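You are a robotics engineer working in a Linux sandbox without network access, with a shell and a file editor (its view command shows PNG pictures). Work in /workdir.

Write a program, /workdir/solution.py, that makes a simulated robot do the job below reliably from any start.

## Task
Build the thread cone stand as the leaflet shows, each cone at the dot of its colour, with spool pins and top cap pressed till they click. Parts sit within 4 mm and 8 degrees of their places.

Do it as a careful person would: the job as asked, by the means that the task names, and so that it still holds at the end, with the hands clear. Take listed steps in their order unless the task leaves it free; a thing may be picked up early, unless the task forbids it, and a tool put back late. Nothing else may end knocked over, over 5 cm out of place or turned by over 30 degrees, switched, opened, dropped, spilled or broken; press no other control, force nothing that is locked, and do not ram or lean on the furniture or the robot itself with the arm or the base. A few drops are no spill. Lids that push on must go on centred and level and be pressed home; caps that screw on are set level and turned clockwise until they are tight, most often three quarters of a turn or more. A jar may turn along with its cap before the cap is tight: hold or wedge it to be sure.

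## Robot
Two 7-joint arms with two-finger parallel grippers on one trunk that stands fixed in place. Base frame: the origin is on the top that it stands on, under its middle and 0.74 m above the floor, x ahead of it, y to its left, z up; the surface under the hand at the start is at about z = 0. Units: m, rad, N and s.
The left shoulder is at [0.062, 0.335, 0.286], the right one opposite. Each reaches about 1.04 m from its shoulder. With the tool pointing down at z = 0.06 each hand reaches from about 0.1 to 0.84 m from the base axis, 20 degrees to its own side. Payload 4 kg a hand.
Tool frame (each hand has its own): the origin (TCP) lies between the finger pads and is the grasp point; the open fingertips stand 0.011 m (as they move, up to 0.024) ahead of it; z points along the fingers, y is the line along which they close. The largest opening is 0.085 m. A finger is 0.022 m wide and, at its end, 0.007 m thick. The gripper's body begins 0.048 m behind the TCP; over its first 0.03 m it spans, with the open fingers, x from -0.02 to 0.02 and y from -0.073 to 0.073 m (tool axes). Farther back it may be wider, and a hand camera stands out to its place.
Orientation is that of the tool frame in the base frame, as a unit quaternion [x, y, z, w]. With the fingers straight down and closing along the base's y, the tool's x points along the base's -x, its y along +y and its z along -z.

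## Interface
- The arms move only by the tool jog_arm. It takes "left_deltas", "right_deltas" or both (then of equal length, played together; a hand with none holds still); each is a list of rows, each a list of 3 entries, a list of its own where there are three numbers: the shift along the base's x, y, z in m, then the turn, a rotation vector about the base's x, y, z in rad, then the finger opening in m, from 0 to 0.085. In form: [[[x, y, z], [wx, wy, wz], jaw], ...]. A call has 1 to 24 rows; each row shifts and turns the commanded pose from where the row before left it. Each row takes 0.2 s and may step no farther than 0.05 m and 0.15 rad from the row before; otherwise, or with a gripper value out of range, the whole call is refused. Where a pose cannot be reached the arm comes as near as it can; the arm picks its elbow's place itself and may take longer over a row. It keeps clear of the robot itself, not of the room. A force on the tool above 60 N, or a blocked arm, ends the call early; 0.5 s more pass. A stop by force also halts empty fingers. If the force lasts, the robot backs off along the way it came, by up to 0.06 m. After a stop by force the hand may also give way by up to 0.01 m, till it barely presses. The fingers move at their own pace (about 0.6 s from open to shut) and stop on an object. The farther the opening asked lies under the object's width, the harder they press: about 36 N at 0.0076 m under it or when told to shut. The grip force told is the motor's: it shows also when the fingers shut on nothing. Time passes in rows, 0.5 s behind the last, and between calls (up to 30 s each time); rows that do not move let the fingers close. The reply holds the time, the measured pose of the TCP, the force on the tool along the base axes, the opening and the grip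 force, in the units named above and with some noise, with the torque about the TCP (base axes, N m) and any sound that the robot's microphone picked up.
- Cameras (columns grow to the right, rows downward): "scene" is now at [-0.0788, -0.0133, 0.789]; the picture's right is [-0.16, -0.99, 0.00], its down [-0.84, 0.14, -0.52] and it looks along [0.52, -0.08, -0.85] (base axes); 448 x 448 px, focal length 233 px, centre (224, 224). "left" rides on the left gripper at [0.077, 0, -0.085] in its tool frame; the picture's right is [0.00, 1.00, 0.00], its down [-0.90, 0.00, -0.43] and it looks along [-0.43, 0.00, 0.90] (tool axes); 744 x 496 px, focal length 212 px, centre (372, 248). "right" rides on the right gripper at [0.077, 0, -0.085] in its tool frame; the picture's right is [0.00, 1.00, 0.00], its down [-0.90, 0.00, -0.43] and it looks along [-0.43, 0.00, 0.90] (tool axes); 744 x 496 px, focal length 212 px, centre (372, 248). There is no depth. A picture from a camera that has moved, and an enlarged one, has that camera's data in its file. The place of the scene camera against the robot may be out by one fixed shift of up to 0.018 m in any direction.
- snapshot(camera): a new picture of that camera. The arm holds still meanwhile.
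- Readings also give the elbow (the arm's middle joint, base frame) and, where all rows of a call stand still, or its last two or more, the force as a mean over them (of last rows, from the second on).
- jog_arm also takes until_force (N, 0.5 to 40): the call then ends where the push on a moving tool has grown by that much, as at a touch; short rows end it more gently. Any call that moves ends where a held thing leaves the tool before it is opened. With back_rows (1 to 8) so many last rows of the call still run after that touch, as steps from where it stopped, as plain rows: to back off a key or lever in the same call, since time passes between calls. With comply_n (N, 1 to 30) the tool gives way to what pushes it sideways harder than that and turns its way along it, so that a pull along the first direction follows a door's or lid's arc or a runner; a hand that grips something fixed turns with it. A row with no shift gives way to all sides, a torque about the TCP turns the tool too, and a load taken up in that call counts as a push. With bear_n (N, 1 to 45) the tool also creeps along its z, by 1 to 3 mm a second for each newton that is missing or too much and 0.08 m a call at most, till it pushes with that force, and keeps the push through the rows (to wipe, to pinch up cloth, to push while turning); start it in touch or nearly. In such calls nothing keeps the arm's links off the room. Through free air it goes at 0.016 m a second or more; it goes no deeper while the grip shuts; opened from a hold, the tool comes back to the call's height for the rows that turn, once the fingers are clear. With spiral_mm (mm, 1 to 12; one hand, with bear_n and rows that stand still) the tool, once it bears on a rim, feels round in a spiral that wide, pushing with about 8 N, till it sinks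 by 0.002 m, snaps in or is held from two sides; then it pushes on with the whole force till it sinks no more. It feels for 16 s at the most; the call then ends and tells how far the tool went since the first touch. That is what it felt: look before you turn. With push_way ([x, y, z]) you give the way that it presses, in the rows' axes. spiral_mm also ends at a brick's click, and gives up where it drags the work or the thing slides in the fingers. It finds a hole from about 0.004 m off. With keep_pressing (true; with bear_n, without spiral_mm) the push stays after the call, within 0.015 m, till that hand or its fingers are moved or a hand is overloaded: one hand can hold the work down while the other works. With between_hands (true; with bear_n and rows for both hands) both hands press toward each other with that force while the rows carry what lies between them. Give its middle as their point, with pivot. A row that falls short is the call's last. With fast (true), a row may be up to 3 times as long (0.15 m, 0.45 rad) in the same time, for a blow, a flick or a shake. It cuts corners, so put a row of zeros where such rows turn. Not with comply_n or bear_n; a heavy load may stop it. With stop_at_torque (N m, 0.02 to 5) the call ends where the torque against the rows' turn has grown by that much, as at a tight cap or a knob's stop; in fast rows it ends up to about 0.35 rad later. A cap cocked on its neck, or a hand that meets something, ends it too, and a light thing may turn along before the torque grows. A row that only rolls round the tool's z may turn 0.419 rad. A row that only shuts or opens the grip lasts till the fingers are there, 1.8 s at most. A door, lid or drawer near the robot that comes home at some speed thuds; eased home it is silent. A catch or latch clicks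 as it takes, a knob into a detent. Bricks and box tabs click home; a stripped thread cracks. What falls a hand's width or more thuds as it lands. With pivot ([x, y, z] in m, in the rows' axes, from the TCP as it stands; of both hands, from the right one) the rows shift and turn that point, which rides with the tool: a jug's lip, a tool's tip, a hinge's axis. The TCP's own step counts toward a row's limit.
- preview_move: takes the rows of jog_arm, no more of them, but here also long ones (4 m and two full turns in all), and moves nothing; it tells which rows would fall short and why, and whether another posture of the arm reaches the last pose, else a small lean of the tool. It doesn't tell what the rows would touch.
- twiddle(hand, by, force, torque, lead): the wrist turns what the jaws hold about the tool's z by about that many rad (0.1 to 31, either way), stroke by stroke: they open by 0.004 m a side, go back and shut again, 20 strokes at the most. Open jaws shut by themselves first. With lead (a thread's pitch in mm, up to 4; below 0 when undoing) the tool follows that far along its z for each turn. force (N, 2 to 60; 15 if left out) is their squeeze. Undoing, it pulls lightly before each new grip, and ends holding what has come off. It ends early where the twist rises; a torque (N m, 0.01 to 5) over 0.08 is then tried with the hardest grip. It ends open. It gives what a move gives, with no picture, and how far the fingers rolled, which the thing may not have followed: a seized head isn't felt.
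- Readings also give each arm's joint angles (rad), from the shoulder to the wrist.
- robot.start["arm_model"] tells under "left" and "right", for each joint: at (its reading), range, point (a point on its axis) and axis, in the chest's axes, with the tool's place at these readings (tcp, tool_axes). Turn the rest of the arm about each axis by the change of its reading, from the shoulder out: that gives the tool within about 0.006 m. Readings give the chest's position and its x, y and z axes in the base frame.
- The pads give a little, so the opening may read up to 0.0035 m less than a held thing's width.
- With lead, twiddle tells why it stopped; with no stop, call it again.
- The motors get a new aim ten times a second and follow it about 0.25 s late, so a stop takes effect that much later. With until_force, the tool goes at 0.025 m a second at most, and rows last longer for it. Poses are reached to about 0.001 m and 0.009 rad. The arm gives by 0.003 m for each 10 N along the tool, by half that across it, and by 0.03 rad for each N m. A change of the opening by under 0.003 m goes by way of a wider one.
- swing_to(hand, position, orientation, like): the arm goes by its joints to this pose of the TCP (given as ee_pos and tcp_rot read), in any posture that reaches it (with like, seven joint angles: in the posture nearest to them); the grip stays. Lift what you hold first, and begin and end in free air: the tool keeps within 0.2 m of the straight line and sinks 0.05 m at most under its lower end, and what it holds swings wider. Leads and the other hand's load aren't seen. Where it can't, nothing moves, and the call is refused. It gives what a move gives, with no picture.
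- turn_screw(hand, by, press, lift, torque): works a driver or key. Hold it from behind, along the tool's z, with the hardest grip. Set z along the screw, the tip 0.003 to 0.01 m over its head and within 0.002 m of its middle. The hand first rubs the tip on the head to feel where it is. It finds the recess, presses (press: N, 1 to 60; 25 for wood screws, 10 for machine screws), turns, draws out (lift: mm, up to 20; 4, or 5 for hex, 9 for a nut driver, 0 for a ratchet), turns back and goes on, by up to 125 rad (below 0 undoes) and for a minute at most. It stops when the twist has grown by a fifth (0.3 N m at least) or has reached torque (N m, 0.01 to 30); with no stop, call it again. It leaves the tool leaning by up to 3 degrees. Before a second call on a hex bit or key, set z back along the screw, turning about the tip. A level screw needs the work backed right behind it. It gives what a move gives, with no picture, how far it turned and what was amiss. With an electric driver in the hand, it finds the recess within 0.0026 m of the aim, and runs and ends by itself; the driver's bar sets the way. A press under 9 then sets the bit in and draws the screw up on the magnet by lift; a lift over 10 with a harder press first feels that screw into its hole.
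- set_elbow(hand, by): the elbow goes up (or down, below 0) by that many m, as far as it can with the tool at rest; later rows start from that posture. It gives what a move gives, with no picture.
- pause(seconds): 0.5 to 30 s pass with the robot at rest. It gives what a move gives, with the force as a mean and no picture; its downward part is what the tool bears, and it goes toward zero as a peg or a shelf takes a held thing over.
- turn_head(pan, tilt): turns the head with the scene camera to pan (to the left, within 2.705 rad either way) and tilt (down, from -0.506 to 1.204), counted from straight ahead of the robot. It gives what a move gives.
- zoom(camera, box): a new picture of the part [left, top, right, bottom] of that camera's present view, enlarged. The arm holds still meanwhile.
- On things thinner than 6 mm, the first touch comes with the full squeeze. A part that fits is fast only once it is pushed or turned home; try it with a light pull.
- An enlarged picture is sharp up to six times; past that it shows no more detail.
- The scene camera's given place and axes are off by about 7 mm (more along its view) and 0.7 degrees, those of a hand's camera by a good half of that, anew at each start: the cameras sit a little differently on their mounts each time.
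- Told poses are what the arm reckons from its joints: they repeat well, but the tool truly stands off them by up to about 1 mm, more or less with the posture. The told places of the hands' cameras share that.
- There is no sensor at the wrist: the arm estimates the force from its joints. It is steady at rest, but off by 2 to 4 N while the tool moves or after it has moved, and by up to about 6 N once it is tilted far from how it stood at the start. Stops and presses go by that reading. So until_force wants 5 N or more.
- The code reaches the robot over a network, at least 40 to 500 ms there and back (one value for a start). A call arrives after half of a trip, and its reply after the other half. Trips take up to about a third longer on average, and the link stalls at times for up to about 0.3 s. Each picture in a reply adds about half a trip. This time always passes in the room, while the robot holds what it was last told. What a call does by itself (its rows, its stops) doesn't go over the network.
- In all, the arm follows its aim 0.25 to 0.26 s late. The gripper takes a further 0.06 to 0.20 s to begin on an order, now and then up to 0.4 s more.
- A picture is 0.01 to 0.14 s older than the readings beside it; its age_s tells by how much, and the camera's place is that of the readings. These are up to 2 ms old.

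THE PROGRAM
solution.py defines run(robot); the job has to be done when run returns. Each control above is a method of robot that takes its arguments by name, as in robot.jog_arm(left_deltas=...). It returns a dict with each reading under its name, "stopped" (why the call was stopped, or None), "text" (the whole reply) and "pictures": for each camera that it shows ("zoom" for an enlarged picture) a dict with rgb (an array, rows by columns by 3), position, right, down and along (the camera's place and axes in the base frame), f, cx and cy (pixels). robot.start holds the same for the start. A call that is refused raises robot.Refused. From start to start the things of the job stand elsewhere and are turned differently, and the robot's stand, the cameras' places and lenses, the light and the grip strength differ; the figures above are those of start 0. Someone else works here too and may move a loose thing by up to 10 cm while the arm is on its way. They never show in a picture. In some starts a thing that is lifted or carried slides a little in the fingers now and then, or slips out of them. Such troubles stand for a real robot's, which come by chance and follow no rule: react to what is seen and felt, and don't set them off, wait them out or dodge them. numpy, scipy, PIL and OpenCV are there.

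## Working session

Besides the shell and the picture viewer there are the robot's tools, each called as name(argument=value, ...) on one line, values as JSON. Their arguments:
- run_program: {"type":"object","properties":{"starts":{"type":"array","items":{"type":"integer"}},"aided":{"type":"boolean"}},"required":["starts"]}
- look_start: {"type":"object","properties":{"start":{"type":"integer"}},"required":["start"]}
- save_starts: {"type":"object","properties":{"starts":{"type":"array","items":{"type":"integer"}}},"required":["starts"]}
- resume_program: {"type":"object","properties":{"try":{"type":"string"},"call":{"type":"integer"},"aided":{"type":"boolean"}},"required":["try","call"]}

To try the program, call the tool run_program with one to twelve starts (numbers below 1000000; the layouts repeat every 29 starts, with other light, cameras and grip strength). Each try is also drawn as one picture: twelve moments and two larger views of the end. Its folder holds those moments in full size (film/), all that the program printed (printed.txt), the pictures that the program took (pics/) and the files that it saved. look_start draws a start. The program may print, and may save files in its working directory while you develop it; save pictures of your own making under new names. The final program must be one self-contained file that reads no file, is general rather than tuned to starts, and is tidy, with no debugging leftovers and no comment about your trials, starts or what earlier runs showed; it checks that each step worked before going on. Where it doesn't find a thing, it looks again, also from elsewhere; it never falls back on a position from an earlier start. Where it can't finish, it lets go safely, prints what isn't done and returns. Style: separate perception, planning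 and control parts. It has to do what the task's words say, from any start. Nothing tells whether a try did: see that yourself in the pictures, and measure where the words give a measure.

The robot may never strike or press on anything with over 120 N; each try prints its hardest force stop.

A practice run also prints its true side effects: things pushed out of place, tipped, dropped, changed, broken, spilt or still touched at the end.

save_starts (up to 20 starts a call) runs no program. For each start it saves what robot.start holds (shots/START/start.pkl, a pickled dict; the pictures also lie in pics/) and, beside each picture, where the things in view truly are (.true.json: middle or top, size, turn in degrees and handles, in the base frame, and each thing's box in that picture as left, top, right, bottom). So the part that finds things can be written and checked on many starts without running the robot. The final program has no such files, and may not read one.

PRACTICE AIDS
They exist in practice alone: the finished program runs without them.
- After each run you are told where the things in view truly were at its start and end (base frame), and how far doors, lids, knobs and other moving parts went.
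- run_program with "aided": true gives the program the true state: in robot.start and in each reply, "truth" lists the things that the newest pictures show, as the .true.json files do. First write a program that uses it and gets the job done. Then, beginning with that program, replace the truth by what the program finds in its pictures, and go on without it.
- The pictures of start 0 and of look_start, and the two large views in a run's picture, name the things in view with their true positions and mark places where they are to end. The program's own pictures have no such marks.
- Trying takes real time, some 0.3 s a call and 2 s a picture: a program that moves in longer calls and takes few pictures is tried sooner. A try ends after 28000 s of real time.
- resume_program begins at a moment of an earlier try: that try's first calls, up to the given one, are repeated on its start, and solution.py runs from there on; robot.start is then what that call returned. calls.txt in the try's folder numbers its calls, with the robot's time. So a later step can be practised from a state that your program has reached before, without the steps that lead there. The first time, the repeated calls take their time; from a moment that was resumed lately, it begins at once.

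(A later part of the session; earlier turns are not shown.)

```bash
cd /workdir; cat src/p_job.py
```

```text
# ======================================================================================
# The job
# ======================================================================================

class Builder:
    """Surveys the table and carries out the leaflet's steps, checking each."""

    def __init__(self, robot):
        self.robot = robot
        self.arms = [Arm(robot, side) for side in ("left", "right")]
        self.eyes = Eyes(robot, {arm.side: arm for arm in self.arms})
        self.bench, self.steps = None, []

    # ---- moving about

    def travel(self, arm, goals, then=None):
        """Moves to the first of the goals that has a clear route and returns its number. then gives,
        for a goal's number, a pose that must be in reach from there."""
        for other in self.arms:
            if other is not arm:
                self.park(other)
        return self.move(arm, goals, then)

    def move(self, arm, goals, then=None):
        planner = Planner(self.bench)
        for retry in (False, True):
            for number, goal in enumerate(goals):
                for path in itertools.islice(planner.routes(arm, goal, arm.load), 3):
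                    if arm.can_follow(stack([path, then(number)]) if then else path):
                        arm.follow(path)
                        return number
            if goals and not retry:
                arm.raise_elbow()
        raise Trouble(f"the {arm.side} arm finds no way")

    def park(self, arm):
        if not arm.resting:
            self.move(arm, list(parked(arm)))
            arm.resting = True

    def look_at(self, arm, points, distance, near=None, unlike=(), without=None):
        planner = Planner(self.bench, without)
        self.travel(arm, planner.viewpoints(arm, points, distance, near or arm.aim, unlike))

    def by_nearness(self, point, arms):
        return sorted(arms, key=lambda arm: np.linalg.norm(point - arm.chain.shoulder) + 0.15 * arm.reluctance)

    @property
    def sighted_arms(self):
        """The arms whose cameras have been measured."""
        return [arm for arm in self.arms if arm.side in self.eyes.mounts]

    # ---- finding things

    def survey(self):
        """Finds the board, the plate and the parts, and measures the cameras on the way."""
        for arm in self.arms:
            arm.go(raised(arm), 0.04)
        views, plate, colours, board = self.find_stand()
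        self.bench = bench = Bench(upright(board.p * [1, 1, 0], board.yaw), plate)
        self.steps = leaflet_steps(colours)
        for arm in self.arms:
            arm.wall_gap = bench.wall_gap
        plates, close = [], []
        for arm in self.by_nearness(plate.p, self.arms)[::-1]:
            try:
                found, wide = self.calibrate(arm)
                plates, close = plates + [found], close + wide
            except Trouble as trouble:
                print(f"Trouble: {trouble}.")
        if not plates:
            raise Trouble("neither hand camera makes out the plate")
        bench.put_plate(upright(np.mean([found.p for found in plates], axis=0), plates[-1].yaw))
        bench.measure_board(bench.plate @ plate.inverse() @ bench.board, close)
        self.eyes.mounts["scene"] = views[0].told.inverse() @ bench.board @ board.inverse() @ views[0].told
        for view in views:
            view.pose = view.told @ self.eyes.mounts["scene"]
        for view in close + views[1:]:
            bench.update(view, bench.missing if view in close[::2] else ())
        self.search(lambda: not bench.unseen(), seen=views[1:] + close, limit=8)

    def find_stand(self):
        """Scene views, with the plate, its dots' colours and the board as the scene camera has them."""
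        for pan, tilt in ((0, 1.05), (0.3, 0.95), (-0.3, 0.95)):
            self.robot.turn_head(pan=pan, tilt=tilt)
            views = self.scene_views()
            for plate, colours in filter(None, map(find_plate, views[1:])):
                board = find_board(views[0], plate)
                if board:
                    spread = [0.002, 0.002, 0.004, 0.005, 0.005, 0.005]
                    return views, plate, colours, fit_shape(BOARD, board, views, spread, screens=[(PLATE, plate)]).pose
        raise Trouble("the base plate on its board is not to be seen")

    def scene_views(self):
        """The scene camera's whole view, then enlarged parts that cover the table."""
        return [self.eyes.take("scene")] + [self.eyes.take("scene", rectangle(0.25, 0.27, 0.03, (x, y)))
                                            for y in (0, -0.33, 0.33) for x in (0.5, 0.2, 0.85)]

    def calibrate(self, arm):
        """Measures a hand camera's place on its mount; returns the plate's pose and some wide views."""
        poses, zooms, wide = [], [], []
        for _ in range(6):
            self.look_at(arm, self.bench.plate.to_world(PLATE.corners[4:8]), 0.3, unlike=poses)
            poses.append(arm.pose)
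            zooms.append(self.eyes.take(arm.side, around(PLATE, self.bench.plate, 0.035)))
            wide.append(self.eyes.take(arm.side))
            if len(zooms) >= 3:
                found = find_plate(zooms[0]) or find_plate(zooms[-1])
                result = calibrate(zooms, found[0] if found else self.bench.plate)
                if result:
                    self.eyes.mounts[arm.side] = result[0]
                    for view in wide:
                        view.pose = view.told @ result[0]
                    return result[1], wide
        raise Trouble(f"the {arm.side} camera cannot make out the plate")

    def search(self, found, seen=(), limit=16):
        """Looks over the table from the hands until found: first where something went missing and at
        what the views in seen hide."""
        bench = self.bench
        local = np.stack(np.meshgrid(np.arange(-0.52, 0.55, 0.04), np.arange(-0.42, 0.35, 0.04), 0.02), -1).reshape(-1, 3)
        spots = bench.board.to_world(local)
        spots = spots[bench.on_table(spots) & (LEAFLET.distance(local) > 0.01)]
        spots = spots[(POST.distance(spots) > 0.02) & (COLUMNS.distance(spots) > 0.02)]
        rank = np.linalg.norm(spots - (bench.board.p if bench.lost_at is None else bench.lost_at), axis=1)
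        rank += np.any([view.shows(spots, bench.bodies()) & (view.scale(spots) > 450) for view in seen], axis=0)
        spots = spots[np.argsort(rank)]
        for _ in range(limit):
            if found() or not len(spots):
                break
            view = self.view_of(circle(0.04, 0, 8) + spots[0], 0.27)
            if view:
                bench.update(view)
                spots = spots[1:][~(view.shows(spots[1:], bench.bodies(), 20) & (view.scale(spots[1:]) > 550))]
            else:
                spots = spots[np.linalg.norm(spots - spots[0], axis=1) > 0.07]
        return found()

    def view_of(self, points, distance, unlike=()):
        """A wide view of the points from whichever hand gets there, or None."""
        for arm in self.by_nearness(points.mean(axis=0), self.sighted_arms):
            goals = Planner(self.bench).viewpoints(arm, points, distance, arm.aim, unlike)
            if goals:
                with contextlib.suppress(Trouble):
                    self.travel(arm, goals)
                    return self.eyes.take(arm.side)
        return None

    # ---- taking a part

    def choose(self, kind, seat):
        """A part of the kind and the ways to take it: to the seat, or else to the resting places that
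        come with them."""
        if not self.search(lambda: self.bench.free(kind)):
            raise Trouble(f"no {kind.name} is to be found")
        things = sorted(self.bench.free(kind), key=lambda t: np.linalg.norm(t.middle - (seat or self.bench.plate).p)
                        - 0.3 * (t.rating > SURE) - t.inspected)
        for direct, limit in ((True, 6), (False, 16), (True, 16)) if seat else ((False, 16),):
            for thing in things:
                planner = Planner(self.bench, thing)
                if not direct and thing.staged > 2:
                    continue
                for goals in [seat @ kind.symmetries] if direct else self.resting_places(planner, kind, thing.pose.tilt > 0.8):
                    ways = planner.transfers(thing, goals, self.sighted_arms, limit, anyhow=not direct)
                    if ways:
                        return thing, ways, None if direct else goals
        self.bench.forget(things[0], ghost=not things[0].inspected)
        raise Trouble(f"the {kind.name} cannot be taken where it is")

    def resting_places(self, planner, kind, may_lie):
        """Sets of poses at which a part may be set down: standing, or else on its side."""
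        spots = planner.free_spots(kind, [arm for arm in self.sighted_arms if not arm.hemmed_in] or self.arms)
        standing = [spot @ kind.symmetries for spot in spots]
        turns = attitudes(kind)[np.abs(attitudes(kind)[:, 2, 2]) < 0.5]
        lying = [resting(kind.shape, turns, spot.p, self.bench.ground) for spot in spots if may_lie and len(turns)]
        return [stack(goals) for goals in (standing, lying) if goals]

    def fetch(self, kind, seat):
        """Picks up a part in a grip that suits the seat, and returns the arm that has it. With no seat,
        only puts the part aside."""
        for _ in range(12):
            if self.bench.lost_at is not None:
                self.search(lambda: not self.bench.unseen(), limit=4)
                self.bench.lost_at = None
            thing, ways, stage = self.choose(kind, seat)
            arm, ways = ways[0].arm, [way for way in ways if way.arm is ways[0].arm]
            try:
                if not thing.inspected:
                    self.inspect(arm, thing, hovering(ways[0].grasp))
                elif self.take(thing, ways):
                    if stage:
                        self.set_down(arm, stage, thing.staged + 1)
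                    if not (stage and seat):
                        return arm
            except Trouble:
                thing.setbacks.update({(arm, way.hold.pitch): 3 for way in ways})
                raise
        raise Trouble(f"the {kind.name} was not picked up")

    def make_room(self, steps):
        """Puts aside the parts of these steps that the growing stand would hem in."""
        for number, step in enumerate(steps):
            later = self.bench.after(steps[:number])
            seats = later.seat(step) @ step.kind.symmetries
            for thing in later.free(step.kind):
                near = thing.state == "loose" and later.stand_gap(thing.middle) < STAND_ROOM
                if near and not Planner(later, thing).transfers(thing, seats, self.sighted_arms, 5):
                    self.insist(lambda: self.fetch(step.kind, None), 2, needed=False)

    def inspect(self, arm, thing, near):
        """Measures a loose thing from close by, and forgets it if it is not there."""
        shape, tried = thing.kind.shape, []
        while len(tried) < 2 and thing in self.bench.things and not thing.inspected:
            self.look_at(arm, thing.pose.to_world(shape.corners), 0.22 + 0.3 * shape.radius, near, tried, thing)
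            tried.append(arm.pose)
            self.bench.update(self.eyes.take(arm.side), [thing.kind])
            if thing in self.bench.things:
                self.bench.inspect(self.eyes.take(arm.side, around(*thing.body, 0.025)), thing)
        if thing in self.bench.things and not thing.inspected:
            self.bench.forget(thing, ghost=True)

    def take(self, thing, ways):
        """Grips the thing in the first way that works out; returns False if it has to be looked at anew."""
        arm, kind = ways[0].arm, thing.kind
        arm.opening = ways[0].hold.opening
        way = ways[self.travel(arm, [hovering(way.grasp) for way in ways], lambda i: ways[i].grasp)]
        if arm.opening != way.hold.opening:
            arm.grip(way.hold.opening)
        if not self.still_clear(arm, thing, way.grasp):
            return False
        view = self.eyes.take(arm.side, around(*thing.body, 0.012))
        fit = refit(view, thing, self.bench.bodies(thing))
        if fit.support < 0.3 or np.linalg.norm(fit.pose.to_world(kind.shape.middle) - thing.middle) > 0.006:
            thing.state, thing.inspected = "loose", False
            return False
        grasp = fit.pose @ thing.pose.inverse() @ way.grasp
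        arm.go(hovering(grasp).shifted(0.3 * (grasp.p - hovering(grasp).p)))
        for force in (7, 9):
            touched = arm.feel(grasp, force) and gap(arm.pose, grasp) > 0.003
            if not touched:
                break
        tool = arm.pose
        if not touched:
            arm.grip(0)
        if touched or not -0.005 < arm.width - way.hold.width < 0.007:
            arm.grip(way.hold.opening)
            arm.go(hovering(grasp))
            thing.setbacks[arm, way.hold.pitch] += 1
            thing.state, thing.inspected = "loose", False
            return False
        self.bench.forget(thing)
        slip = (tool.inverse() @ grasp).p * [1, 0, 1]
        arm.load = Load(kind, way.hold.pose.inverse().shifted(slip), arm.width)
        arm.go(arm.aim.shifted(0.03 * Z), 0.01)
        return True

    def still_clear(self, arm, thing, grasp):
        """Looks round from above a grasp; returns whether nothing has been moved into the hand's way."""
        self.bench.update(self.eyes.take(arm.side))
        if thing not in self.bench.things or self.bench.lost_at is not None:
            return False
        return np.isfinite(Planner(self.bench, thing).crowding(grasp.flat(), hand_points(millimetres(arm.opening)))[0])

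    def set_down(self, arm, goals, staged):
        """Leaves the load at one of the goal poses, to be taken again."""
        load = arm.load
        places = Planner(self.bench).placings(arm, load, goals)
        tools = [place @ load.held.inverse() for place in places]
        number = self.travel(arm, [tool.shifted(0.04 * Z) for tool in tools], lambda i: tools[i])
        self.measure_load(arm)
        tool = places[number] @ load.held.inverse()
        arm.go(tool.shifted(0.015 * Z))
        for _ in range(3):
            if not arm.feel(tool.shifted(-0.006 * Z), 5, 0.002) or arm.pose.p[2] < tool.p[2] + 0.004:
                break
        arm.release()
        self.bench.things.append(Thing(load.kind, places[number], scale=1000, staged=staged))
        arm.go(hovering(arm.aim))

    # ---- putting a part in

    def measure_load(self, arm, view=None):
        """Fits the load's pose in the fingers; returns whether it was made out."""
        view = view or self.eyes.take(arm.side, around(arm.load.kind.shape, arm.pose @ arm.load.held, 0.02))
        fit = fit_held(view, arm.load.kind, arm.pose @ arm.load.held, arm.pose)
        if fit.support > 0.3:
            arm.load.held = arm.pose.inverse() @ fit.pose
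        return fit.support > 0.3

    def sight_in(self, arm, step):
        """Brings the load near its seat and measures both; returns the pose that the load must take."""
        load = arm.load
        for _ in range(4):
            planner = Planner(self.bench)
            ways = [(goal, peek) for goal in planner.placings(arm, load, self.bench.seat(step) @ step.kind.symmetries)
                    for peek in planner.peeks(arm, load, goal, step)[:2]]
            goal = ways[self.travel(arm, [peek for _, peek in ways], lambda i: ways[i][0] @ load.held.inverse())][0]
            mouth, before = goal.p + step.entry * Z, load.held
            view = self.eyes.take(arm.side, np.r_[around(load.kind.shape, arm.pose @ load.held, 0.012),
                                                  circle(0.02, 0, 8) + mouth])
            if not self.measure_load(arm, view) or gap(before, load.held) > 0.008:
                continue
            shape, pose = self.bench.target(step)
            screens = [(load.kind.shape, arm.pose @ load.held)] + [t.body for t in self.bench.things if t.pose is not pose]
            fit = fit_shape(shape, pose, [view], [0.002, 0.002, 0, 0.003, 0.003, 0.006], pivot=mouth, screens=screens)
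            if fit.support > 0.3:
                return goal.shifted(((fit.pose @ pose.inverse()).to_world(mouth) - mouth) * [1, 1, 0])
        raise Trouble(f"the seat of the {step.kind.name} was not made out")

    def slide_in(self, arm, step, goal):
        """Lowers the load onto its seat, feeling round the mouth if it stands on the rim; returns
        whether it is home."""
        for offset in np.r_[[np.zeros(3)], circle(0.0015, 0, 5)]:
            tool = goal.shifted(offset) @ arm.load.held.inverse()
            arm.go(tool.shifted((step.entry + 0.005) * Z))
            arm.feel(tool.shifted(-0.004 * Z), 6, 0.002 + 0.04 * step.entry)
            if self.press_home(arm, tool) if step.clicks else self.settle(arm, tool, goal):
                return True
            arm.go(arm.aim.at_height(max(arm.aim.p[2], tool.p[2] + step.entry) + 0.005))
        return False

    def press_home(self, arm, tool):
        """Presses the load down until it clicks; returns whether it did."""
        arm.clicked = False
        if not arm.feel(tool.shifted(-0.015 * Z), 24, 0.0015) and not arm.clicked:
            arm.feel(tool.shifted(-0.026 * Z), 14, 0.001)
        return arm.clicked

    def settle(self, arm, tool, goal):
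        """Pushes lightly where the load has stopped short; returns whether it has come to its seat."""
        if arm.pose.p[2] - tool.p[2] > 0.0025:
            arm.feel(tool.shifted(-0.006 * Z), 11, 0.002)
        if arm.pose.p[2] - tool.p[2] > 0.003:
            self.measure_load(arm)
        return (arm.pose @ arm.load.held).p[2] - goal.p[2] < 0.004

    def confirm(self, arm, step, goal):
        """Checks that the released part is on its seat, from elsewhere too if need be, and notes it."""
        shape, tried = step.kind.shape, [arm.pose]
        for again in (True, True, False):
            view = self.eyes.take(arm.side, around(shape, goal, 0.012))
            fit = fit_shape(shape, goal, [view], [0.0015, 0.0015, 0.001, 0.008, 0.008, 0], screens=self.bench.bodies())
            if fit.support > 0.3:
                self.bench.note_seated(step, Pose(fit.pose.p, goal.R).at_height(goal.p[2]))
                return
            if again:
                self.bench.things.append(Thing(step.kind, goal, "seated"))
                try:
                    self.look_at(arm, goal.to_world(shape.corners), 0.22, unlike=tried, without=self.bench.things[-1])
                finally:
                    self.bench.things.pop()
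                tried.append(arm.pose)
        self.bench.lost_at = goal.p
        raise Trouble(f"the {step.kind.name} is not on its seat")

    def install(self, step):
        arm = next((arm for arm in self.arms if arm.load), None) or self.fetch(step.kind, self.bench.seat(step))
        goal = self.sight_in(arm, step)
        if not self.slide_in(arm, step, goal):
            raise Trouble(f"the {step.kind.name} did not go in")
        arm.release()
        arm.go(hovering(arm.aim))
        self.confirm(arm, step, goal)

    # ---- the whole job

    def recover(self):
        """Finds out after a trouble whether the hands still hold their loads, and sets down one that
        has failed twice, to take it anew."""
        for arm in self.arms:
            if arm.load:
                load, arm.load = arm.load, None
                arm.grip(0)
                if arm.width > 0.4 * load.width:
                    arm.load = load
                    load.setbacks += 1
                    if load.setbacks > 1:
                        self.unload(arm)
                else:
                    self.bench.lost_at = arm.pose.p * [1, 1, 0]
                    arm.grip(load.width + GRASP_PLAY)

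    def unload(self, arm):
        """Sets the load down wherever the arm can."""
        for goals in self.resting_places(Planner(self.bench), arm.load.kind, True):
            with contextlib.suppress(Trouble):
                return self.set_down(arm, goals, 1)

    def insist(self, action, attempts, needed=True):
        """Tries an action until it goes through."""
        for attempts_left in reversed(range(attempts)):
            try:
                return action()
            except Trouble as trouble:
                self.recover()
                if needed and not attempts_left:
                    raise
                print(f"Trouble: {trouble}.")

    def review(self):
        """Looks the finished stand over from two sides, and takes off the list what is out of place."""
        outer = {step: thing for step, thing in self.bench.seated.items() if step.kind not in (PIN, HOLDER, LOWER_MAST)}
        points, doubtful, poses = np.array([thing.middle for thing in outer.values()]), set(outer), []
        arm = self.by_nearness(self.bench.plate.p, self.sighted_arms)[0]
        for _ in range(3):
            with contextlib.suppress(Trouble):
                self.look_at(arm, points, 0.3, unlike=poses)
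            poses.append(arm.pose)
            view = self.eyes.take(arm.side, np.r_[points + 0.06 * Z, points - 0.06 * Z])
            doubtful -= {step for step in doubtful if refit(view, outer[step], self.bench.bodies(outer[step])).support > 0.3}
            if not doubtful:
                break
        for step in doubtful:
            del self.bench.seated[step]

    def build(self):
        self.survey()
        first_cone = next(number for number, step in enumerate(self.steps) if step.kind in CONES.values())
        for number, step in enumerate(self.steps):
            if number == first_cone:
                self.make_room(self.steps[number:])
            self.insist(lambda: self.install(step), 5)
        self.review()

    def finish(self):
        """Sets down what the hands hold, takes them clear and tells what is not done."""
        for arm in self.arms if self.bench else []:
            if arm.load:
                self.unload(arm)
            with contextlib.suppress(Trouble):
                self.park(arm)
        undone = [step.kind.name for step in self.steps if step not in self.bench.seated] if self.bench else ["all parts"]
        print("Not in place: " + ", ".join(undone) + "." if undone else "The stand is built.")


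def run(robot):
    builder = Builder(robot)
    try:
        builder.build()
    except Trouble as trouble:
        print(f"Stopped: {trouble}.")
    builder.finish()
```

```bash
cd /workdir; cat dev/trace.py dev/lib.py dev/t13.py dev/heldset.py dev/t14.py dev/t15.py dev/odd.py dev/fits.py dev/mix.py dev/ed.py dev/watchdog.py
```

```text
# ---- development tracing (not part of the final program)
import pickle, time, traceback
np.set_printoptions(precision=4,suppress=True,linewidth=170)
_T={'t':0.0,'n':0,'pic':0,'views':[],'truth':{},'last':''}
_LOG=open('log.txt','w'); _print=print
def _log(*a): _print(f"[{_T['t']:.0f}s c{_T['n']}]",*a,file=_LOG,flush=True)
def print(*a): _log('PRINT',*a); _print(*a,flush=True)
def _mm(v): return (np.asarray(v)*1000).round(1)
class _Spy:
    def __init__(s,robot): s._r=robot; s.start=robot.start; s.Refused=robot.Refused
    def __getattr__(s,name):
        f=getattr(s._r,name)
        def call(**k):
            r=f(**k); _T['n']+=1; _T['t']=r.get('time_s',_T['t']); _T['pic']+=len(r.get('pictures') or {})
            keys=('time_s','left_','right_','chest','head ','left joints','right joints','Picture','picture')
            ex=[l for l in r['text'].split('\n') if l and not l.startswith(keys)]
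            if name=='preview_move':
                if 'every row is in reach' not in r['text']: _log('   preview:',r['text'][:260].replace('\n',' | '))
            elif name in('jog_arm','set_elbow','swing_to'):
                ex=[l[:150] for l in ex if not('until_force' in k and 'as much as was asked' in l) and not(name=='set_elbow' and 'out of reach' in l)]
                if name=='set_elbow': _log('   elbow',k['hand'],r[k['hand']+'_elbow'])
                if ex: _log('   ',name,{a:b for a,b in k.items() if 'deltas' not in a},ex)
                _T['reply']=r
            if r.get('truth'):
                now=[(t['name'],np.array(t['centre']),t['tilt'],t['yaw']) for t in r['truth']]
                _T['truth']=now
            return r
        return call
def _wrap(cls,name,before=None,after=None):
    f=getattr(cls,name) if isinstance(cls,type) else cls[name]
    def g(*a,**k):
        if before: before(*a,**k)
        t=time.process_time(); r=f(*a,**k)
        if after: after(r,time.process_time()-t,*a,**k)
        return r
    if isinstance(cls,type): setattr(cls,name,g)
    else: cls[name]=g
def _take(v,dt,self,cam,pts=None):
    _T['views'].append(dict(pic=_T['pic'],cam=cam,zoom=pts is not None,mount=self.mounts.get(cam) and (np.array(self.mounts[cam].p),np.array(self.mounts[cam].R)),mat=self.mat[cam],
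        arms={s:(np.array(a.pose.p),np.array(a.pose.R),a.width,a.joints) for s,a in self.arms.items()},truth=_T['truth']))
    v.number=len(_T['views'])-1
_wrap(Eyes,'take',after=_take)
_FITS=[]
def _fit(r,dt,shape,pose,views,spread,*a,**k):
    nm=next((n for n,s in [(x.name,x.shape) for x in [PIN,LOWER_MAST,UPPER_MAST]+LOOSE_PARTS]+[('plate',PLATE),('board',BOARD),('peg',BAR_WITH_PEG)] if s is shape),'?')
    caller=traceback.extract_stack(limit=3)[0].name
    if caller not in('fit_part','find_plate','calibrate','<genexpr>','<listcomp>','fit_held'):
        _FITS.append((getattr(views[0],'number',-1),caller,nm,np.array(pose.p),np.array(pose.R),np.array(r.pose.p),np.array(r.pose.R),r.support))
        _log(f'   fit {caller} {nm} v{getattr(views[0],"number",-1)} d',_mm(r.pose.p-pose.p),'rot',(rotvec_of(r.pose.R@pose.R.T)*57.3).round(1),f'sup {r.support:.2f} shown {r.shown:.2f}')
_wrap(globals(),'fit_shape',after=_fit)
def _th(t): return f'{t.kind.name}({t.middle[0]:.3f},{t.middle[1]:.3f},{t.middle[2]:.3f} T{np.degrees(t.pose.tilt):.0f} r{t.rating:.2f})'
def _things(b): _log('things:',*[_th(t) for t in b.things if t.state=='loose'])
_wrap(Builder,'survey',after=lambda r,dt,b:(_log('survey cpu',round(dt,1),'board',b.bench.board.p,b.bench.board.yaw.round(3),'scene',_mm(b.eyes.mounts['scene'].p),[s.kind.name for s in b.steps[8:12]]),_things(b.bench)))
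_wrap(Builder,'calibrate',after=lambda r,dt,b,a:_log('calibrated',a.side,len(r[1]),_mm(b.eyes.mounts[a.side].p),rotvec_of(b.eyes.mounts[a.side].R),'plate',r[0].p,r[0].yaw.round(4)))
_wrap(Builder,'install',before=lambda b,s:_log('== STEP',s.kind.name,s.x))
_wrap(Builder,'look_at',before=lambda b,a,pts,*r,**k:_log('  look',a.side,pts.mean(0).round(3)))
def _ch(r,dt,b,*s):
    t,ways,stage=r; w=ways[0]
    _log('  choose',_th(t),'insp' if t.inspected else '',w.arm.side,f'cost {w.cost:.1f} pitch {np.degrees(w.hold.pitch):.0f} tooltilt {np.degrees(np.pi-w.grasp.tilt):.0f} open {w.hold.opening:.3f} hold',_mm(w.hold.pose.p),'STAGE' if stage else '',f'cpu {dt:.1f}')
_wrap(Builder,'choose',after=_ch)
def _insp(r,dt,b,v,t):
    _FITS.append((v.number,'inspect',t.kind.name,np.array(t.pose.p),np.array(t.pose.R),np.array(t.pose.p),np.array(t.pose.R),t.rating)); _log('  inspected',f'v{v.number}',_th(t),f'cpu {dt:.1f}')
_wrap(Bench,'inspect',after=_insp)
_wrap(Bench,'forget',before=lambda b,t,ghost=False:_log('  forget',_th(t),'ghost' if ghost else '') if not {f.name for f in traceback.extract_stack(limit=4)}&{'take','_prune','after'} else None)
def _true(P,kind):
    c=P.to_world(kind.shape.middle)
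    L=[t for t in _T['truth'] if kind.name.split()[-1] in t[0]]
    if not L: return None
    t=min(L,key=lambda t:np.linalg.norm(t[1]-c))
    return (t[1]-c,t[2]) if np.linalg.norm(t[1]-c)<0.03 else None
def _held(r,dt,view,kind,pose,tool):
    _FITS.append((view.number,'held',kind.name,np.array(pose.p),np.array(pose.R),np.array(r.pose.p),np.array(r.pose.R),r.support))
    t=_true(r.pose,kind)
    _log(f'   held v{view.number} d',_mm((r.pose.p-pose.p)@tool.R),'rot',(rotvec_of(r.pose.R@pose.R.T)@tool.R*57.3).round(1),f'sup {r.support:.2f}',*(('TRUE-est',_mm(t[0]@tool.R),'tilt',t[1],'vs',np.degrees(r.pose.tilt).round(1)) if t else ()))
_wrap(globals(),'fit_held',after=_held)
_wrap(Builder,'take',after=lambda r,dt,b,t,w:_log('  take',r,'width',w[0].arm.width,'q',w[0].arm.joints.round(1)))
_wrap(Builder,'slide_in',before=lambda b,a,s,g:_T.update(home=g@a.load.held.inverse()),after=lambda r,dt,b,a,s,g:(_log('  slide_in',r,'q',a.joints.round(1)),_T.pop('home')))
_wrap(Arm,'feel',after=lambda r,dt,a,p,f,*x:_log('   feel',f,r,_mm(a.pose.p-_T.get('home',p).p),'F',_T['reply'][a.side+'_ft_force']) if r or 'home' in _T else None)
_wrap(Builder,'set_down',before=lambda b,a,*r:_log('  set_down',a.side))
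_wrap(Builder,'park',before=lambda b,a:None if a.resting else _log('  park',a.side))
_wrap(Builder,'view_of',after=lambda r,dt,b,p,*a:_log('  view_of',p.mean(0).round(2),r and f'v{r.number}'))
_wrap(Builder,'review',before=lambda b:_log('== REVIEW'))
_run=run
def run(robot):
    pickle.dump({k:v for k,v in robot.start.items() if k!='pictures'},open('start.pkl','wb'))
    try: _run(_Spy(robot))
    finally:
        pickle.dump((_T['views'],_FITS),open('trace.pkl','wb')); _log('end, cpu',round(time.process_time()))
import glob, json, pickle, sys, os
for _f in sorted(glob.glob('/workdir/src/[a-y]_*.py')):
    exec(compile(open(_f).read(), _f, 'exec'))
from PIL import Image
np.set_printoptions(precision=4,suppress=True,linewidth=170)
def load_pic(path):
    p=json.load(open(path.replace('.png','.json'))); p['rgb']=np.array(Image.open(path).convert('RGB')); return p
def draw(view,items,img=None,col=(0,255,0),up=1):
    img=cv2.resize(view.rgb,None,fx=up,fy=up,interpolation=cv2.INTER_CUBIC) if img is None else img
    for shape,pose in items:
        P,_=shape.edges(pose.to_local(view.pose.p),5/view.scale(pose.p)/up)
        for u in (view.project(pose.to_world(P))+.5)*up-.5:
            if np.abs(u).max()<5000: cv2.circle(img,(int(round(u[0]*16)),int(round(u[1]*16))),12,col,-1,cv2.LINE_AA,4)
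    return img
def montage(ims,cols,path,scale=1.0):
    h=max(i.shape[0] for i in ims); w=max(i.shape[1] for i in ims)
    W=np.zeros((h*((len(ims)+cols-1)//cols),w*cols,3),np.uint8)
    for k,i in enumerate(ims): W[k//cols*h:k//cols*h+i.shape[0],k%cols*w:k%cols*w+i.shape[1]]=i
    if scale!=1: W=cv2.resize(W,None,fx=scale,fy=scale,interpolation=cv2.INTER_AREA)
    Image.fromarray(W).save(path)

def run_views(run):
    """the views of a traced run, rebuilt"""
    run=glob.glob(f'/workdir/runs/{run}' if 'start' in run else f'/workdir/runs/{run}_*')[0]; s=int(run.split('start')[-1])
    metas,fits=pickle.load(open(run+'/trace.pkl','rb'))[:2]
    files=[f for f in sorted(glob.glob(run+'/pics/*.png'),key=lambda f:int(os.path.basename(f).split('_')[0])) if not os.path.basename(f).startswith('000')]
    d=pickle.load(open('/workdir/shots/0/start.pkl','rb'))
    if os.path.exists(run+'/start.pkl'): d=pickle.load(open(run+'/start.pkl','rb'))
    chains={a:Chain(d['arm_model'][a],Pose(d['chest position'],np.array(d['chest axes']).T)) for a in('left','right')}
    def get(i):
        m=metas[i]; v=View(load_pic(files[i]),Pose(*m['mount']) if m['mount'] else Pose(),[(POST,Pose())])
        for side,(p,R,w,q) in m['arms'].items():
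            v.screens+=[(finger_shape(round(w*1000)),Pose(p,R))]
            v.screens+=[] if side==m['cam'] else [(WRIST,Pose(p,R)),(chains[side].links(q),Pose())]
        v.masks=colour_masks(v,m['mat']); v.meta=m; v.file=files[i]
        return v
    return get,metas,fits
def th(t): return f'{t.kind.name}({t.middle[0]:.3f},{t.middle[1]:.3f},{t.middle[2]:.3f} T{np.degrees(t.pose.tilt):.0f} r{t.rating:.2f})'
exec(open('heldset.py').read().split("if __name__")[0])
def hyp(view,kind,pose,tool):
    A=frame(tool); pivot=tool.to_world(0.012*Z); closing=A[:,1]
    turns=[0.003,0.003,0] if kind is PIN else [0.004,0.006,0.006]
    out=[('stay',fit_shape(kind.shape,pose,[view],[0.0006,0.0004,0]+turns,A,pivot))]
    for way in [A[:,2]]+[tool.axis]*int(tool.axis@A[:,2]<0.99):
        B=np.c_[np.cross(closing,way),closing,way]
        out+=[('slid',fit_shape(kind.shape,pose.shifted(s*way),[view],[0,0.0004,0.001]+turns,B,pivot)) for s in np.arange(0.004,0.026,0.003)]
    out+=[('tip',fit_shape(kind.shape,st,[view],[0.002,0.0005,0.004,0.004,0.08,0.02],A,pivot)) for st in (pose,pose.shifted(0.01*A[:,2]))]
    return out
rng=np.random.default_rng(0); R=[]
for name,v,kind,pose,tool,old,t in held_cases(RUNS,int(sys.argv[1])):
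    A=frame(tool); row=dict(name=name,kind=kind.name,pitch=np.degrees(np.arccos(-tool.axis[2])))
    for tag,sh in (('no',0*Z),('down',rng.uniform(0.006,0.018)*A[:,2]),('tool',rng.uniform(0.006,0.018)*tool.axis)):
        if tag=='tool' and row['pitch']<8: continue
        c=pose.to_world(kind.shape.middle)
        row[tag]=[(h,f.support,f.shown,(f.pose.to_world(kind.shape.middle)-c)@A*1000,np.degrees(angle_of(f.pose.R@pose.R.T)),np.linalg.norm(f.pose.p-pose.p+sh)*1000) for h,f in hyp(v,kind,pose.shifted(-sh),tool)]
    R.append(row)
pickle.dump(R,open(f'held{sys.argv[1]}.pkl','wb'))
exec(open('/workdir/dev/lib.py').read())
import re
KINDS={x.name:x for x in [PIN,LOWER_MAST,UPPER_MAST]+LOOSE_PARTS}
def held_cases(runs,shrink=1):
    for run in runs:
        get,metas,fits=run_views(run); last=None
        for i,f in enumerate(fits):
            if f[1]!='held': 
                if f[1] in('refit','confirm','install'): last=None
                continue
            if last: continue
            last=1
            v=get(f[0]); m=v.meta; p,R,w,q=m['arms'][m['cam']]; kind=KINDS[f[2]]; tool=Pose(p,R)
            v.screens=[(POST,Pose()),(finger_shape(round(w*1000)-shrink),tool)]
            pose=Pose(f[3],f[4]); c=Pose(f[5],f[6]).to_world(kind.shape.middle)
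            L=[t for t in m['truth'] if kind.name.split()[-1] in t[0]]
            t=min(L,key=lambda t:np.linalg.norm(t[1]-c))[1] if L else None
            yield f'{run[-7:]}:{f[0]}',v,kind,pose,tool,Pose(f[5],f[6]),(t if t is not None and np.linalg.norm(t-c)<0.03 else None)
def frame(tool):
    closing=tool.R[:,1]; down=-unit(Z-closing*closing[2]); return np.c_[np.cross(closing,down),closing,down]
RUNS=[os.path.basename(r) for r in sorted(glob.glob('/workdir/runs/017*'))+['/workdir/runs/013_start1']]
if __name__=='__main__':
    S={}
    for name,v,kind,pose,tool,old,t in held_cases(RUNS):
        if t is None: continue
        A=frame(tool); S.setdefault(kind.name.split()[-1] if 'cone'==kind.name[-4:] else kind.name,[]).append(np.r_[(t-pose.to_world(kind.shape.middle))@A,(t-old.to_world(kind.shape.middle))@A]*1000)
    for k,a in S.items():
        a=np.array(a); print(k,len(a),'true-prior med',np.median(a[:,:3],0).round(1),'p85',np.percentile(np.abs(a[:,:3]),85,axis=0).round(1),'max',np.abs(a[:,:3]).max(0).round(1),'| true-fit med',np.median(a[:,3:],0).round(1),'p85',np.percentile(np.abs(a[:,3:]),85,axis=0).round(1),'max',np.abs(a[:,3:]).max(0).round(1))
import pickle,numpy as np,sys
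np.set_printoptions(precision=1,suppress=True)
for sh in (0,1):
    R=pickle.load(open(f'held{sh}.pkl','rb')); print('shrink',sh); S={}
    for r in R:
        for tag in ('no','down','tool'):
            if tag not in r or r['name'] in SKIP if (SKIP:=()) else tag not in r: continue
            good=[h for h in r[tag] if np.abs(h[3][0])<1.6 and abs(h[3][2])<3.5 and h[0]!='tip']; bad=[h for h in r[tag] if (np.abs(h[3][0])>=1.6 or abs(h[3][2])>=3.5)]
            g=max([h[1] for h in good if tag!='no' or h[0]=='stay'],default=0)
            S.setdefault((r['kind'].split()[-1],tag),[]).append((g,g-max([h[1] for h in bad if h[0]!='tip'],default=0),g-max([h[1] for h in bad if h[0]=='tip'],default=0)))
    for k,a in S.items():
        a=np.array(a); print(k,len(a),'sup',np.sort(a[:,0])[[0,1,len(a)//2]].round(2).tolist() if len(a)>1 else a[:,0],'margin',np.sort(a[:,1])[:3].round(2).tolist(),'vs tip',np.sort(a[:,2])[:3].round(2).tolist())
exec(open('t13.py').read().split("rng=")[0])
R=pickle.load(open('held1.pkl','rb')); ims=[]
for r in R:
    if r['kind'].split()[-1] in('mast','pin','cap'):
        st=r['no'][0]; b=max(r['no'][1:],key=lambda h:h[1])
        if b[1]>st[1]-0.02: print(r['name'],r['kind'],f"p{r['pitch']:.0f} stay {st[1]:.2f} {st[3].round(1)} | {b[0]} {b[1]:.2f} {b[3].round(1)} rot {b[4]:.1f}")
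want=sys.argv[1:]
for name,v,kind,pose,tool,old,t in held_cases(RUNS):
    if name in want:
        f=hyp(v,kind,pose,tool)[0][1]; img=v.rgb.copy(); big=cv2.resize(img,None,fx=2,fy=2,interpolation=cv2.INTER_CUBIC)
        P,_=kind.shape.edges(f.pose.to_local(v.pose.p),0.002); W=f.pose.to_world(P); ok=v.shows(W)
        U=(v.project(W)+.5)*2-.5
        for u,o in zip(U,ok): cv2.circle(big,(int(u[0]*16),int(u[1]*16)),20,(0,255,0) if o else (255,0,0),-1,cv2.LINE_AA,4)
        c=int(U[:,0].mean()); y=int(max(0,U[:,1].min()-30)); ims.append(big[y:y+800,c-150:c+150])
montage(ims,5,'/workdir/m1.png')
"""odd.py RUN : the unusual lines of a run's log"""
import sys,glob,re
import numpy as np
for f in sorted(glob.glob(f'/workdir/runs/{sys.argv[1]}*/log.txt')):
    print('#####',f.split('/')[3]); step=''; last=None; n=0
    for l in open(f):
        l=l.rstrip(); show=False
        nums=lambda key:np.array(re.search(key+r' ?\[([^\]]*)\]',l).group(1).split(),float)
        if '== ' in l: step=l; n=0; continue
        if re.search('PRINT|forget|set_down|preview|view_of|thud|stopped|short|take False|slide_in False|survey cpu|end, cpu',l): show=True
        m=re.search(r'sup ([\d.]+)',l)
        if m and float(m.group(1))<0.36: show=True
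        if ' held v' in l and (np.abs(nums(' d')).max()>2.5 or np.abs(nums('rot')).max()>1.5 or 'TRUE' in l and np.abs(nums('TRUE-est')).max()>2.6): show=True
        if re.search('fit (refit|sight_in|confirm)',l) and np.abs(nums(' d')).max()>3: show=True
        if 'feel' in l:
            n+=1
            if n>2 or 'feel 6 True' in l and nums('True')[2]>6 or 'feel 7' in l or 'feel 11' in l: show=True
        if 'forget' in l and last and 'forget' in last and l.split(']')[0]==last.split(']')[0] or 'shown 0.00' in l: show=False
        if show:
            if step: print(step); step=''
            l=re.sub(r'\s+',' ',l).replace('[ ','[')
            if 'view_of' in l and last and 'view_of' in last: print(' ',l.split('view_of')[1],end=''); continue
            print(' ',l[:170]); last=l
"""usage: fits.py RUN v1 v2 ... : shows the logged fits of these views (blue: start, green: result)"""
from lib import *
get,metas,fits=run_views(sys.argv[1])
S={x.name:x.shape for x in [PIN,LOWER_MAST,UPPER_MAST]+LOOSE_PARTS}; S.update(plate=PLATE,board=BOARD,peg=BAR_WITH_PEG)
ims=[]
for a in sys.argv[2:]:
    n=int(a.rstrip('r')); v=get(n); img=v.rgb.copy()
    for f in fits:
        if f[0]==n and not a.endswith('r'): draw(v,[(S[f[2]],Pose(f[5],f[6]))],img)
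    cv2.putText(img,str(n),(5,22),0,0.7,(255,255,0),2); ims.append(img)
k=len(ims); montage(ims,min(k,2) if k<5 else 3,'/workdir/m1.png',1.0 if k<5 else 0.67)
"""mix.py RUN:view[r] ... : crops round the fitted things"""
from lib import *
S={x.name:x.shape for x in [PIN,LOWER_MAST,UPPER_MAST]+LOOSE_PARTS}; S.update(plate=PLATE,board=BOARD,peg=BAR_WITH_PEG)
ims=[]
for a in sys.argv[1:]:
    run,a=a.split(':'); get,metas,fits=run_views(run); n=int(a.rstrip('r')); v=get(n); img=v.rgb.copy()
    F=[f for f in fits if f[0]==n]
    if not a.endswith('r'):
        for f in F[:1]: draw(v,[(S[f[2]],Pose(f[5],f[6]))],img)
    c=int(np.clip(v.project(Pose(F[0][5],F[0][6]).to_world(S[F[0][2]].middle))[0],190,554)) if F else 372
    img=img[:,c-190:c+190].copy(); cv2.putText(img,run[-7:]+':'+a,(5,22),0,0.6,(255,255,0),2); ims.append(img)
montage(ims,4,'/workdir/m1.png')
def sub(path,a,b,cnt=1):
    path='/workdir/'+path; s=open(path).read(); assert a in s,(path,a); open(path,'w').write(s.replace(a,b,cnt))
def between(path,a,b,new):
    """replaces from the start of a up to the start of b"""
    path='/workdir/'+path; s=open(path).read(); i=s.index(a); j=s.index(b,i+1) if b else len(s); open(path,'w').write(s[:i]+new+s[j:])

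import threading as _threading, os as _os, time as _time
def _watch():
    t0=_time.time()
    while _time.time()-t0<WATCH and _time.process_time()<900: _time.sleep(2)
    print('WATCHDOG',flush=True); _os._exit(1)
_threading.Thread(target=_watch,daemon=True).start()
```

```bash
cd /workdir; for s in 0 11 13 17 3; do echo "## $s"; awk '/STEP spool/{p=1} /STEP cone holder/{p=0} p' runs/017_start$s/log.txt | grep -E "feel|heard|choose" | sed 's/  */ /g' | cut -c1-150 | head -16; done
```

```text
## 0
[49s c44] choose spool pin(0.450,0.005,0.050 T0 r1.00) insp right cost 0.0 pitch 0 tooltilt 0 open 0.029 hold [ 0. 0. 75.2] cpu 0.6
[76s c57] feel 6 True [ 0.1 -0.1 3.1] F [2.4, 0.9, -1.2]
[79s c58] jog_arm {'until_force': 24} ['heard: snap']
[79s c58] feel 24 False [-0.1 1.2 -5.5] F [-0.5, -3.1, 19.5]
[82s c61] choose spool pin(0.450,-0.045,0.050 T0 r1.00) insp right cost 0.0 pitch 0 tooltilt 0 open 0.029 hold [ 0. 0. 75.2] cpu 0.6
[99s c74] feel 6 True [ 0.2 -0.4 3.5] F [0.7, -0.7, -1.2]
[102s c75] jog_arm {'until_force': 24} ['heard: snap']
[102s c75] feel 24 False [ 0.5 1.6 -5.8] F [-1.8, -0.9, 19.7]
[105s c78] choose spool pin(0.450,-0.195,0.050 T0 r1.00) insp right cost 0.1 pitch 0 tooltilt 0 open 0.029 hold [ 0. 0. 75.2] cpu 0.5
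[122s c91] feel 6 True [-0. -0.3 3.2] F [0.1, -0.9, -2.1]
[125s c92] jog_arm {'until_force': 24} ['heard: snap']
[125s c92] feel 24 False [ 0.9 1.3 -6.4] F [-1.9, -1.2, 20.1]
[128s c95] choose spool pin(0.449,-0.245,0.050 T0 r1.00) insp right cost 0.2 pitch 0 tooltilt 0 open 0.029 hold [ 0. 0. 75.2] cpu 0.6
[144s c108] feel 6 True [ 0. -0.2 4.5] F [0.1, -0.3, -3.1]
[147s c109] jog_arm {'until_force': 24} ['heard: snap']
[147s c109] feel 24 False [ 1.4 1.2 -6.6] F [-1.8, -0.1, 20.2]
## 11
[65s c47] choose spool pin(0.453,0.105,0.051 T0 r1.00) insp right cost 0.0 pitch 0 tooltilt 0 open 0.029 hold [ 0. 0. 75.2] cpu 0.7
[103s c60] feel 6 True [-0. -0.3 4.3] F [0.5, -0.4, 1.2]
[107s c61] jog_arm {'until_force': 24} ['heard: snap']
[107s c61] feel 24 False [ 0.4 2.7 -4.4] F [-1.5, 0.0, 19.5]
[110s c64] choose spool pin(0.452,0.055,0.051 T0 r1.00) insp right cost 0.0 pitch 0 tooltilt 0 open 0.029 hold [ 0. 0. 75.2] cpu 0.5
[129s c77] feel 6 True [-0.2 -0.1 6.1] F [-0.1, 0.0, -1.5]
[132s c78] jog_arm {'until_force': 24} ['heard: snap']
[132s c78] feel 24 False [ 1.2 2.1 -6.4] F [-0.5, 1.0, 16.2]
[136s c81] choose spool pin(0.450,-0.095,0.051 T0 r1.00) insp right cost 0.1 pitch 0 tooltilt 0 open 0.029 hold [ 0. 0. 75.2] cpu 0.6
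[154s c94] feel 6 True [ 0.3 -0. 11.7] F [-1.0, -0.4, 0.8]
[159s c95] jog_arm {'until_force': 24} ['heard: snap']
[159s c95] feel 24 False [ 0.5 1.8 -7.4] F [-5.0, -0.1, 20.0]
[162s c98] choose spool pin(0.450,-0.145,0.051 T0 r1.00) insp right cost 0.0 pitch 0 tooltilt 0 open 0.029 hold [ 0. 0. 75.2] cpu 0.5
[180s c111] feel 6 True [-0.2 0.1 10.8] F [-0.2, 0.7, 0.1]
[185s c112] jog_arm {'until_force': 24} ['heard: snap']
[185s c112] feel 24 False [ 1.4 1.4 -7.9] F [0.3, 0.6, 15.9]
## 13
[61s c50] choose spool pin(0.451,0.205,0.050 T0 r1.00) insp left cost 0.1 pitch 0 tooltilt 0 open 0.029 hold [ 0. 0. 75.2] cpu 0.7
[93s c63] feel 6 True [ 0.3 -0. 3.9] F [1.1, 0.4, -2.0]
[96s c64] jog_arm {'until_force': 24} ['heard: snap']
[96s c64] feel 24 True [ 1. 0.2 -5. ] F [1.1, 0.8, -1.6]
[99s c67] choose spool pin(0.451,0.155,0.050 T0 r1.00) insp left cost 0.1 pitch 0 tooltilt 0 open 0.029 hold [ 0. 0. 75.2] cpu 0.5
[117s c80] feel 6 True [ 0.2 -0.2 9.9] F [0.3, 0.9, 0.4]
[121s c81] jog_arm {'until_force': 24} ['heard: snap']
[121s c81] feel 24 True [ 0.4 0.2 -4.5] F [1.9, 1.9, 0.7]
[124s c84] choose spool pin(0.449,0.005,0.050 T0 r1.00) insp left cost 0.1 pitch 0 tooltilt 0 open 0.029 hold [ 0. 0. 75.2] cpu 0.6
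[142s c97] feel 6 True [ 0.5 -0.2 3.6] F [1.3, 0.9, -1.7]
[145s c98] jog_arm {'until_force': 24} ['heard: snap']
[145s c98] feel 24 True [ 0.7 -0.6 -1.6] F [1.1, 0.6, 0.2]
[148s c101] choose spool pin(0.449,-0.045,0.050 T0 r1.00) insp left cost 0.0 pitch 0 tooltilt 0 open 0.029 hold [ 0. 0. 75.2] cpu 0.5
[166s c114] feel 6 True [ 0.4 -0.1 3.7] F [-1.1, 0.4, -1.0]
[169s c115] jog_arm {'until_force': 24} ['heard: snap']
[169s c115] feel 24 True [ 1.4 -0.4 -2. ] F [2.1, 2.2, 1.5]
## 17
[52s c48] choose spool pin(0.494,0.149,0.050 T0 r1.00) insp right cost 0.1 pitch 0 tooltilt 0 open 0.029 hold [ 0. 0. 75.2] cpu 0.6
[82s c62] feel 6 True [0.5 0.3 4.3] F [-0.2, 0.3, -0.3]
[85s c63] jog_arm {'until_force': 24} ['heard: snap']
[85s c63] feel 24 False [ 0.9 0.8 -0.5] F [-5.0, -6.5, 21.4]
[88s c66] choose spool pin(0.544,0.149,0.050 T0 r1.00) insp right cost 0.3 pitch 12 tooltilt 12 open 0.029 hold [-2.5 0. 74.9] cpu 0.6
[108s c82] feel 6 True [ 0.6 -0.2 4.3] F [-0.6, -0.4, 0.2]
[111s c83] jog_arm {'until_force': 24} ['heard: snap']
[111s c83] feel 24 False [ 1.2 0.3 -0.8] F [-3.9, -2.1, 17.9]
[113s c86] choose spool pin(0.694,0.150,0.050 T0 r1.00) insp right cost 1.9 pitch -24 tooltilt 24 open 0.029 hold [ 7. 0. 78.7] cpu 0.9
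[133s c99] feel 6 True [0.3 0.4 3.6] F [-0.8, 1.3, 0.7]
[136s c100] jog_arm {'until_force': 24} ['heard: snap']
[136s c100] feel 24 False [ 2.2 0.9 -2.1] F [-1.8, -2.0, 14.6]
[139s c103] choose spool pin(0.744,0.151,0.050 T0 r1.00) insp right cost 1.6 pitch -35 tooltilt 35 open 0.029 hold [ 7. 0. 73.] cpu 0.7
[156s c116] feel 6 True [0.1 0.2 6. ] F [0.9, 0.2, -0.4]
[160s c117] jog_arm {'until_force': 24} ['heard: snap']
[160s c117] feel 24 False [0.9 0.6 0.2] F [-5.4, -6.1, 15.7]
## 3
[62s c48] choose spool pin(0.451,0.155,0.050 T0 r1.00) insp left cost 0.0 pitch 0 tooltilt 0 open 0.029 hold [ 0. 0. 75.2] cpu 0.6
[92s c61] feel 6 True [ 0.4 0. 10.9] F [-1.8, -0.1, -0.4]
[96s c62] jog_arm {'until_force': 24} ['heard: snap']
[96s c62] feel 24 False [ 0.1 -0.7 -8.7] F [-4.9, 1.0, 16.8]
[99s c65] choose spool pin(0.451,0.105,0.050 T0 r1.00) insp left cost 0.0 pitch 0 tooltilt 0 open 0.029 hold [ 0. 0. 75.2] cpu 0.5
[117s c78] feel 6 True [-0.4 0.5 3.1] F [-0.2, 1.1, -2.9]
[120s c79] jog_arm {'until_force': 24} ['heard: snap']
[120s c79] feel 24 False [-0. -0.4 -6.8] F [-3.7, 1.8, 16.7]
[123s c82] choose spool pin(0.450,-0.045,0.050 T0 r1.00) insp left cost 0.0 pitch 0 tooltilt 0 open 0.029 hold [ 0. 0. 75.2] cpu 0.5
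[141s c96] feel 6 True [ 0.1 -0.2 10.6] F [-2.2, 0.1, -0.3]
[145s c97] jog_arm {'until_force': 24} ['heard: snap']
[145s c97] feel 24 False [ 0.3 -1.8 -6.6] F [-2.7, 2.6, 16.0]
[148s c100] choose spool pin(0.450,-0.095,0.050 T0 r1.00) insp left cost 0.0 pitch 0 tooltilt 0 open 0.029 hold [ 0. 0. 75.2] cpu 0.5
[165s c113] feel 6 True [ 0.3 -0.2 10.9] F [-2.2, 0.7, 0.6]
[169s c114] jog_arm {'until_force': 24} ['heard: snap']
[169s c114] feel 24 False [ 0.7 -2.2 -5.4] F [-3.0, 2.6, 13.9]
```

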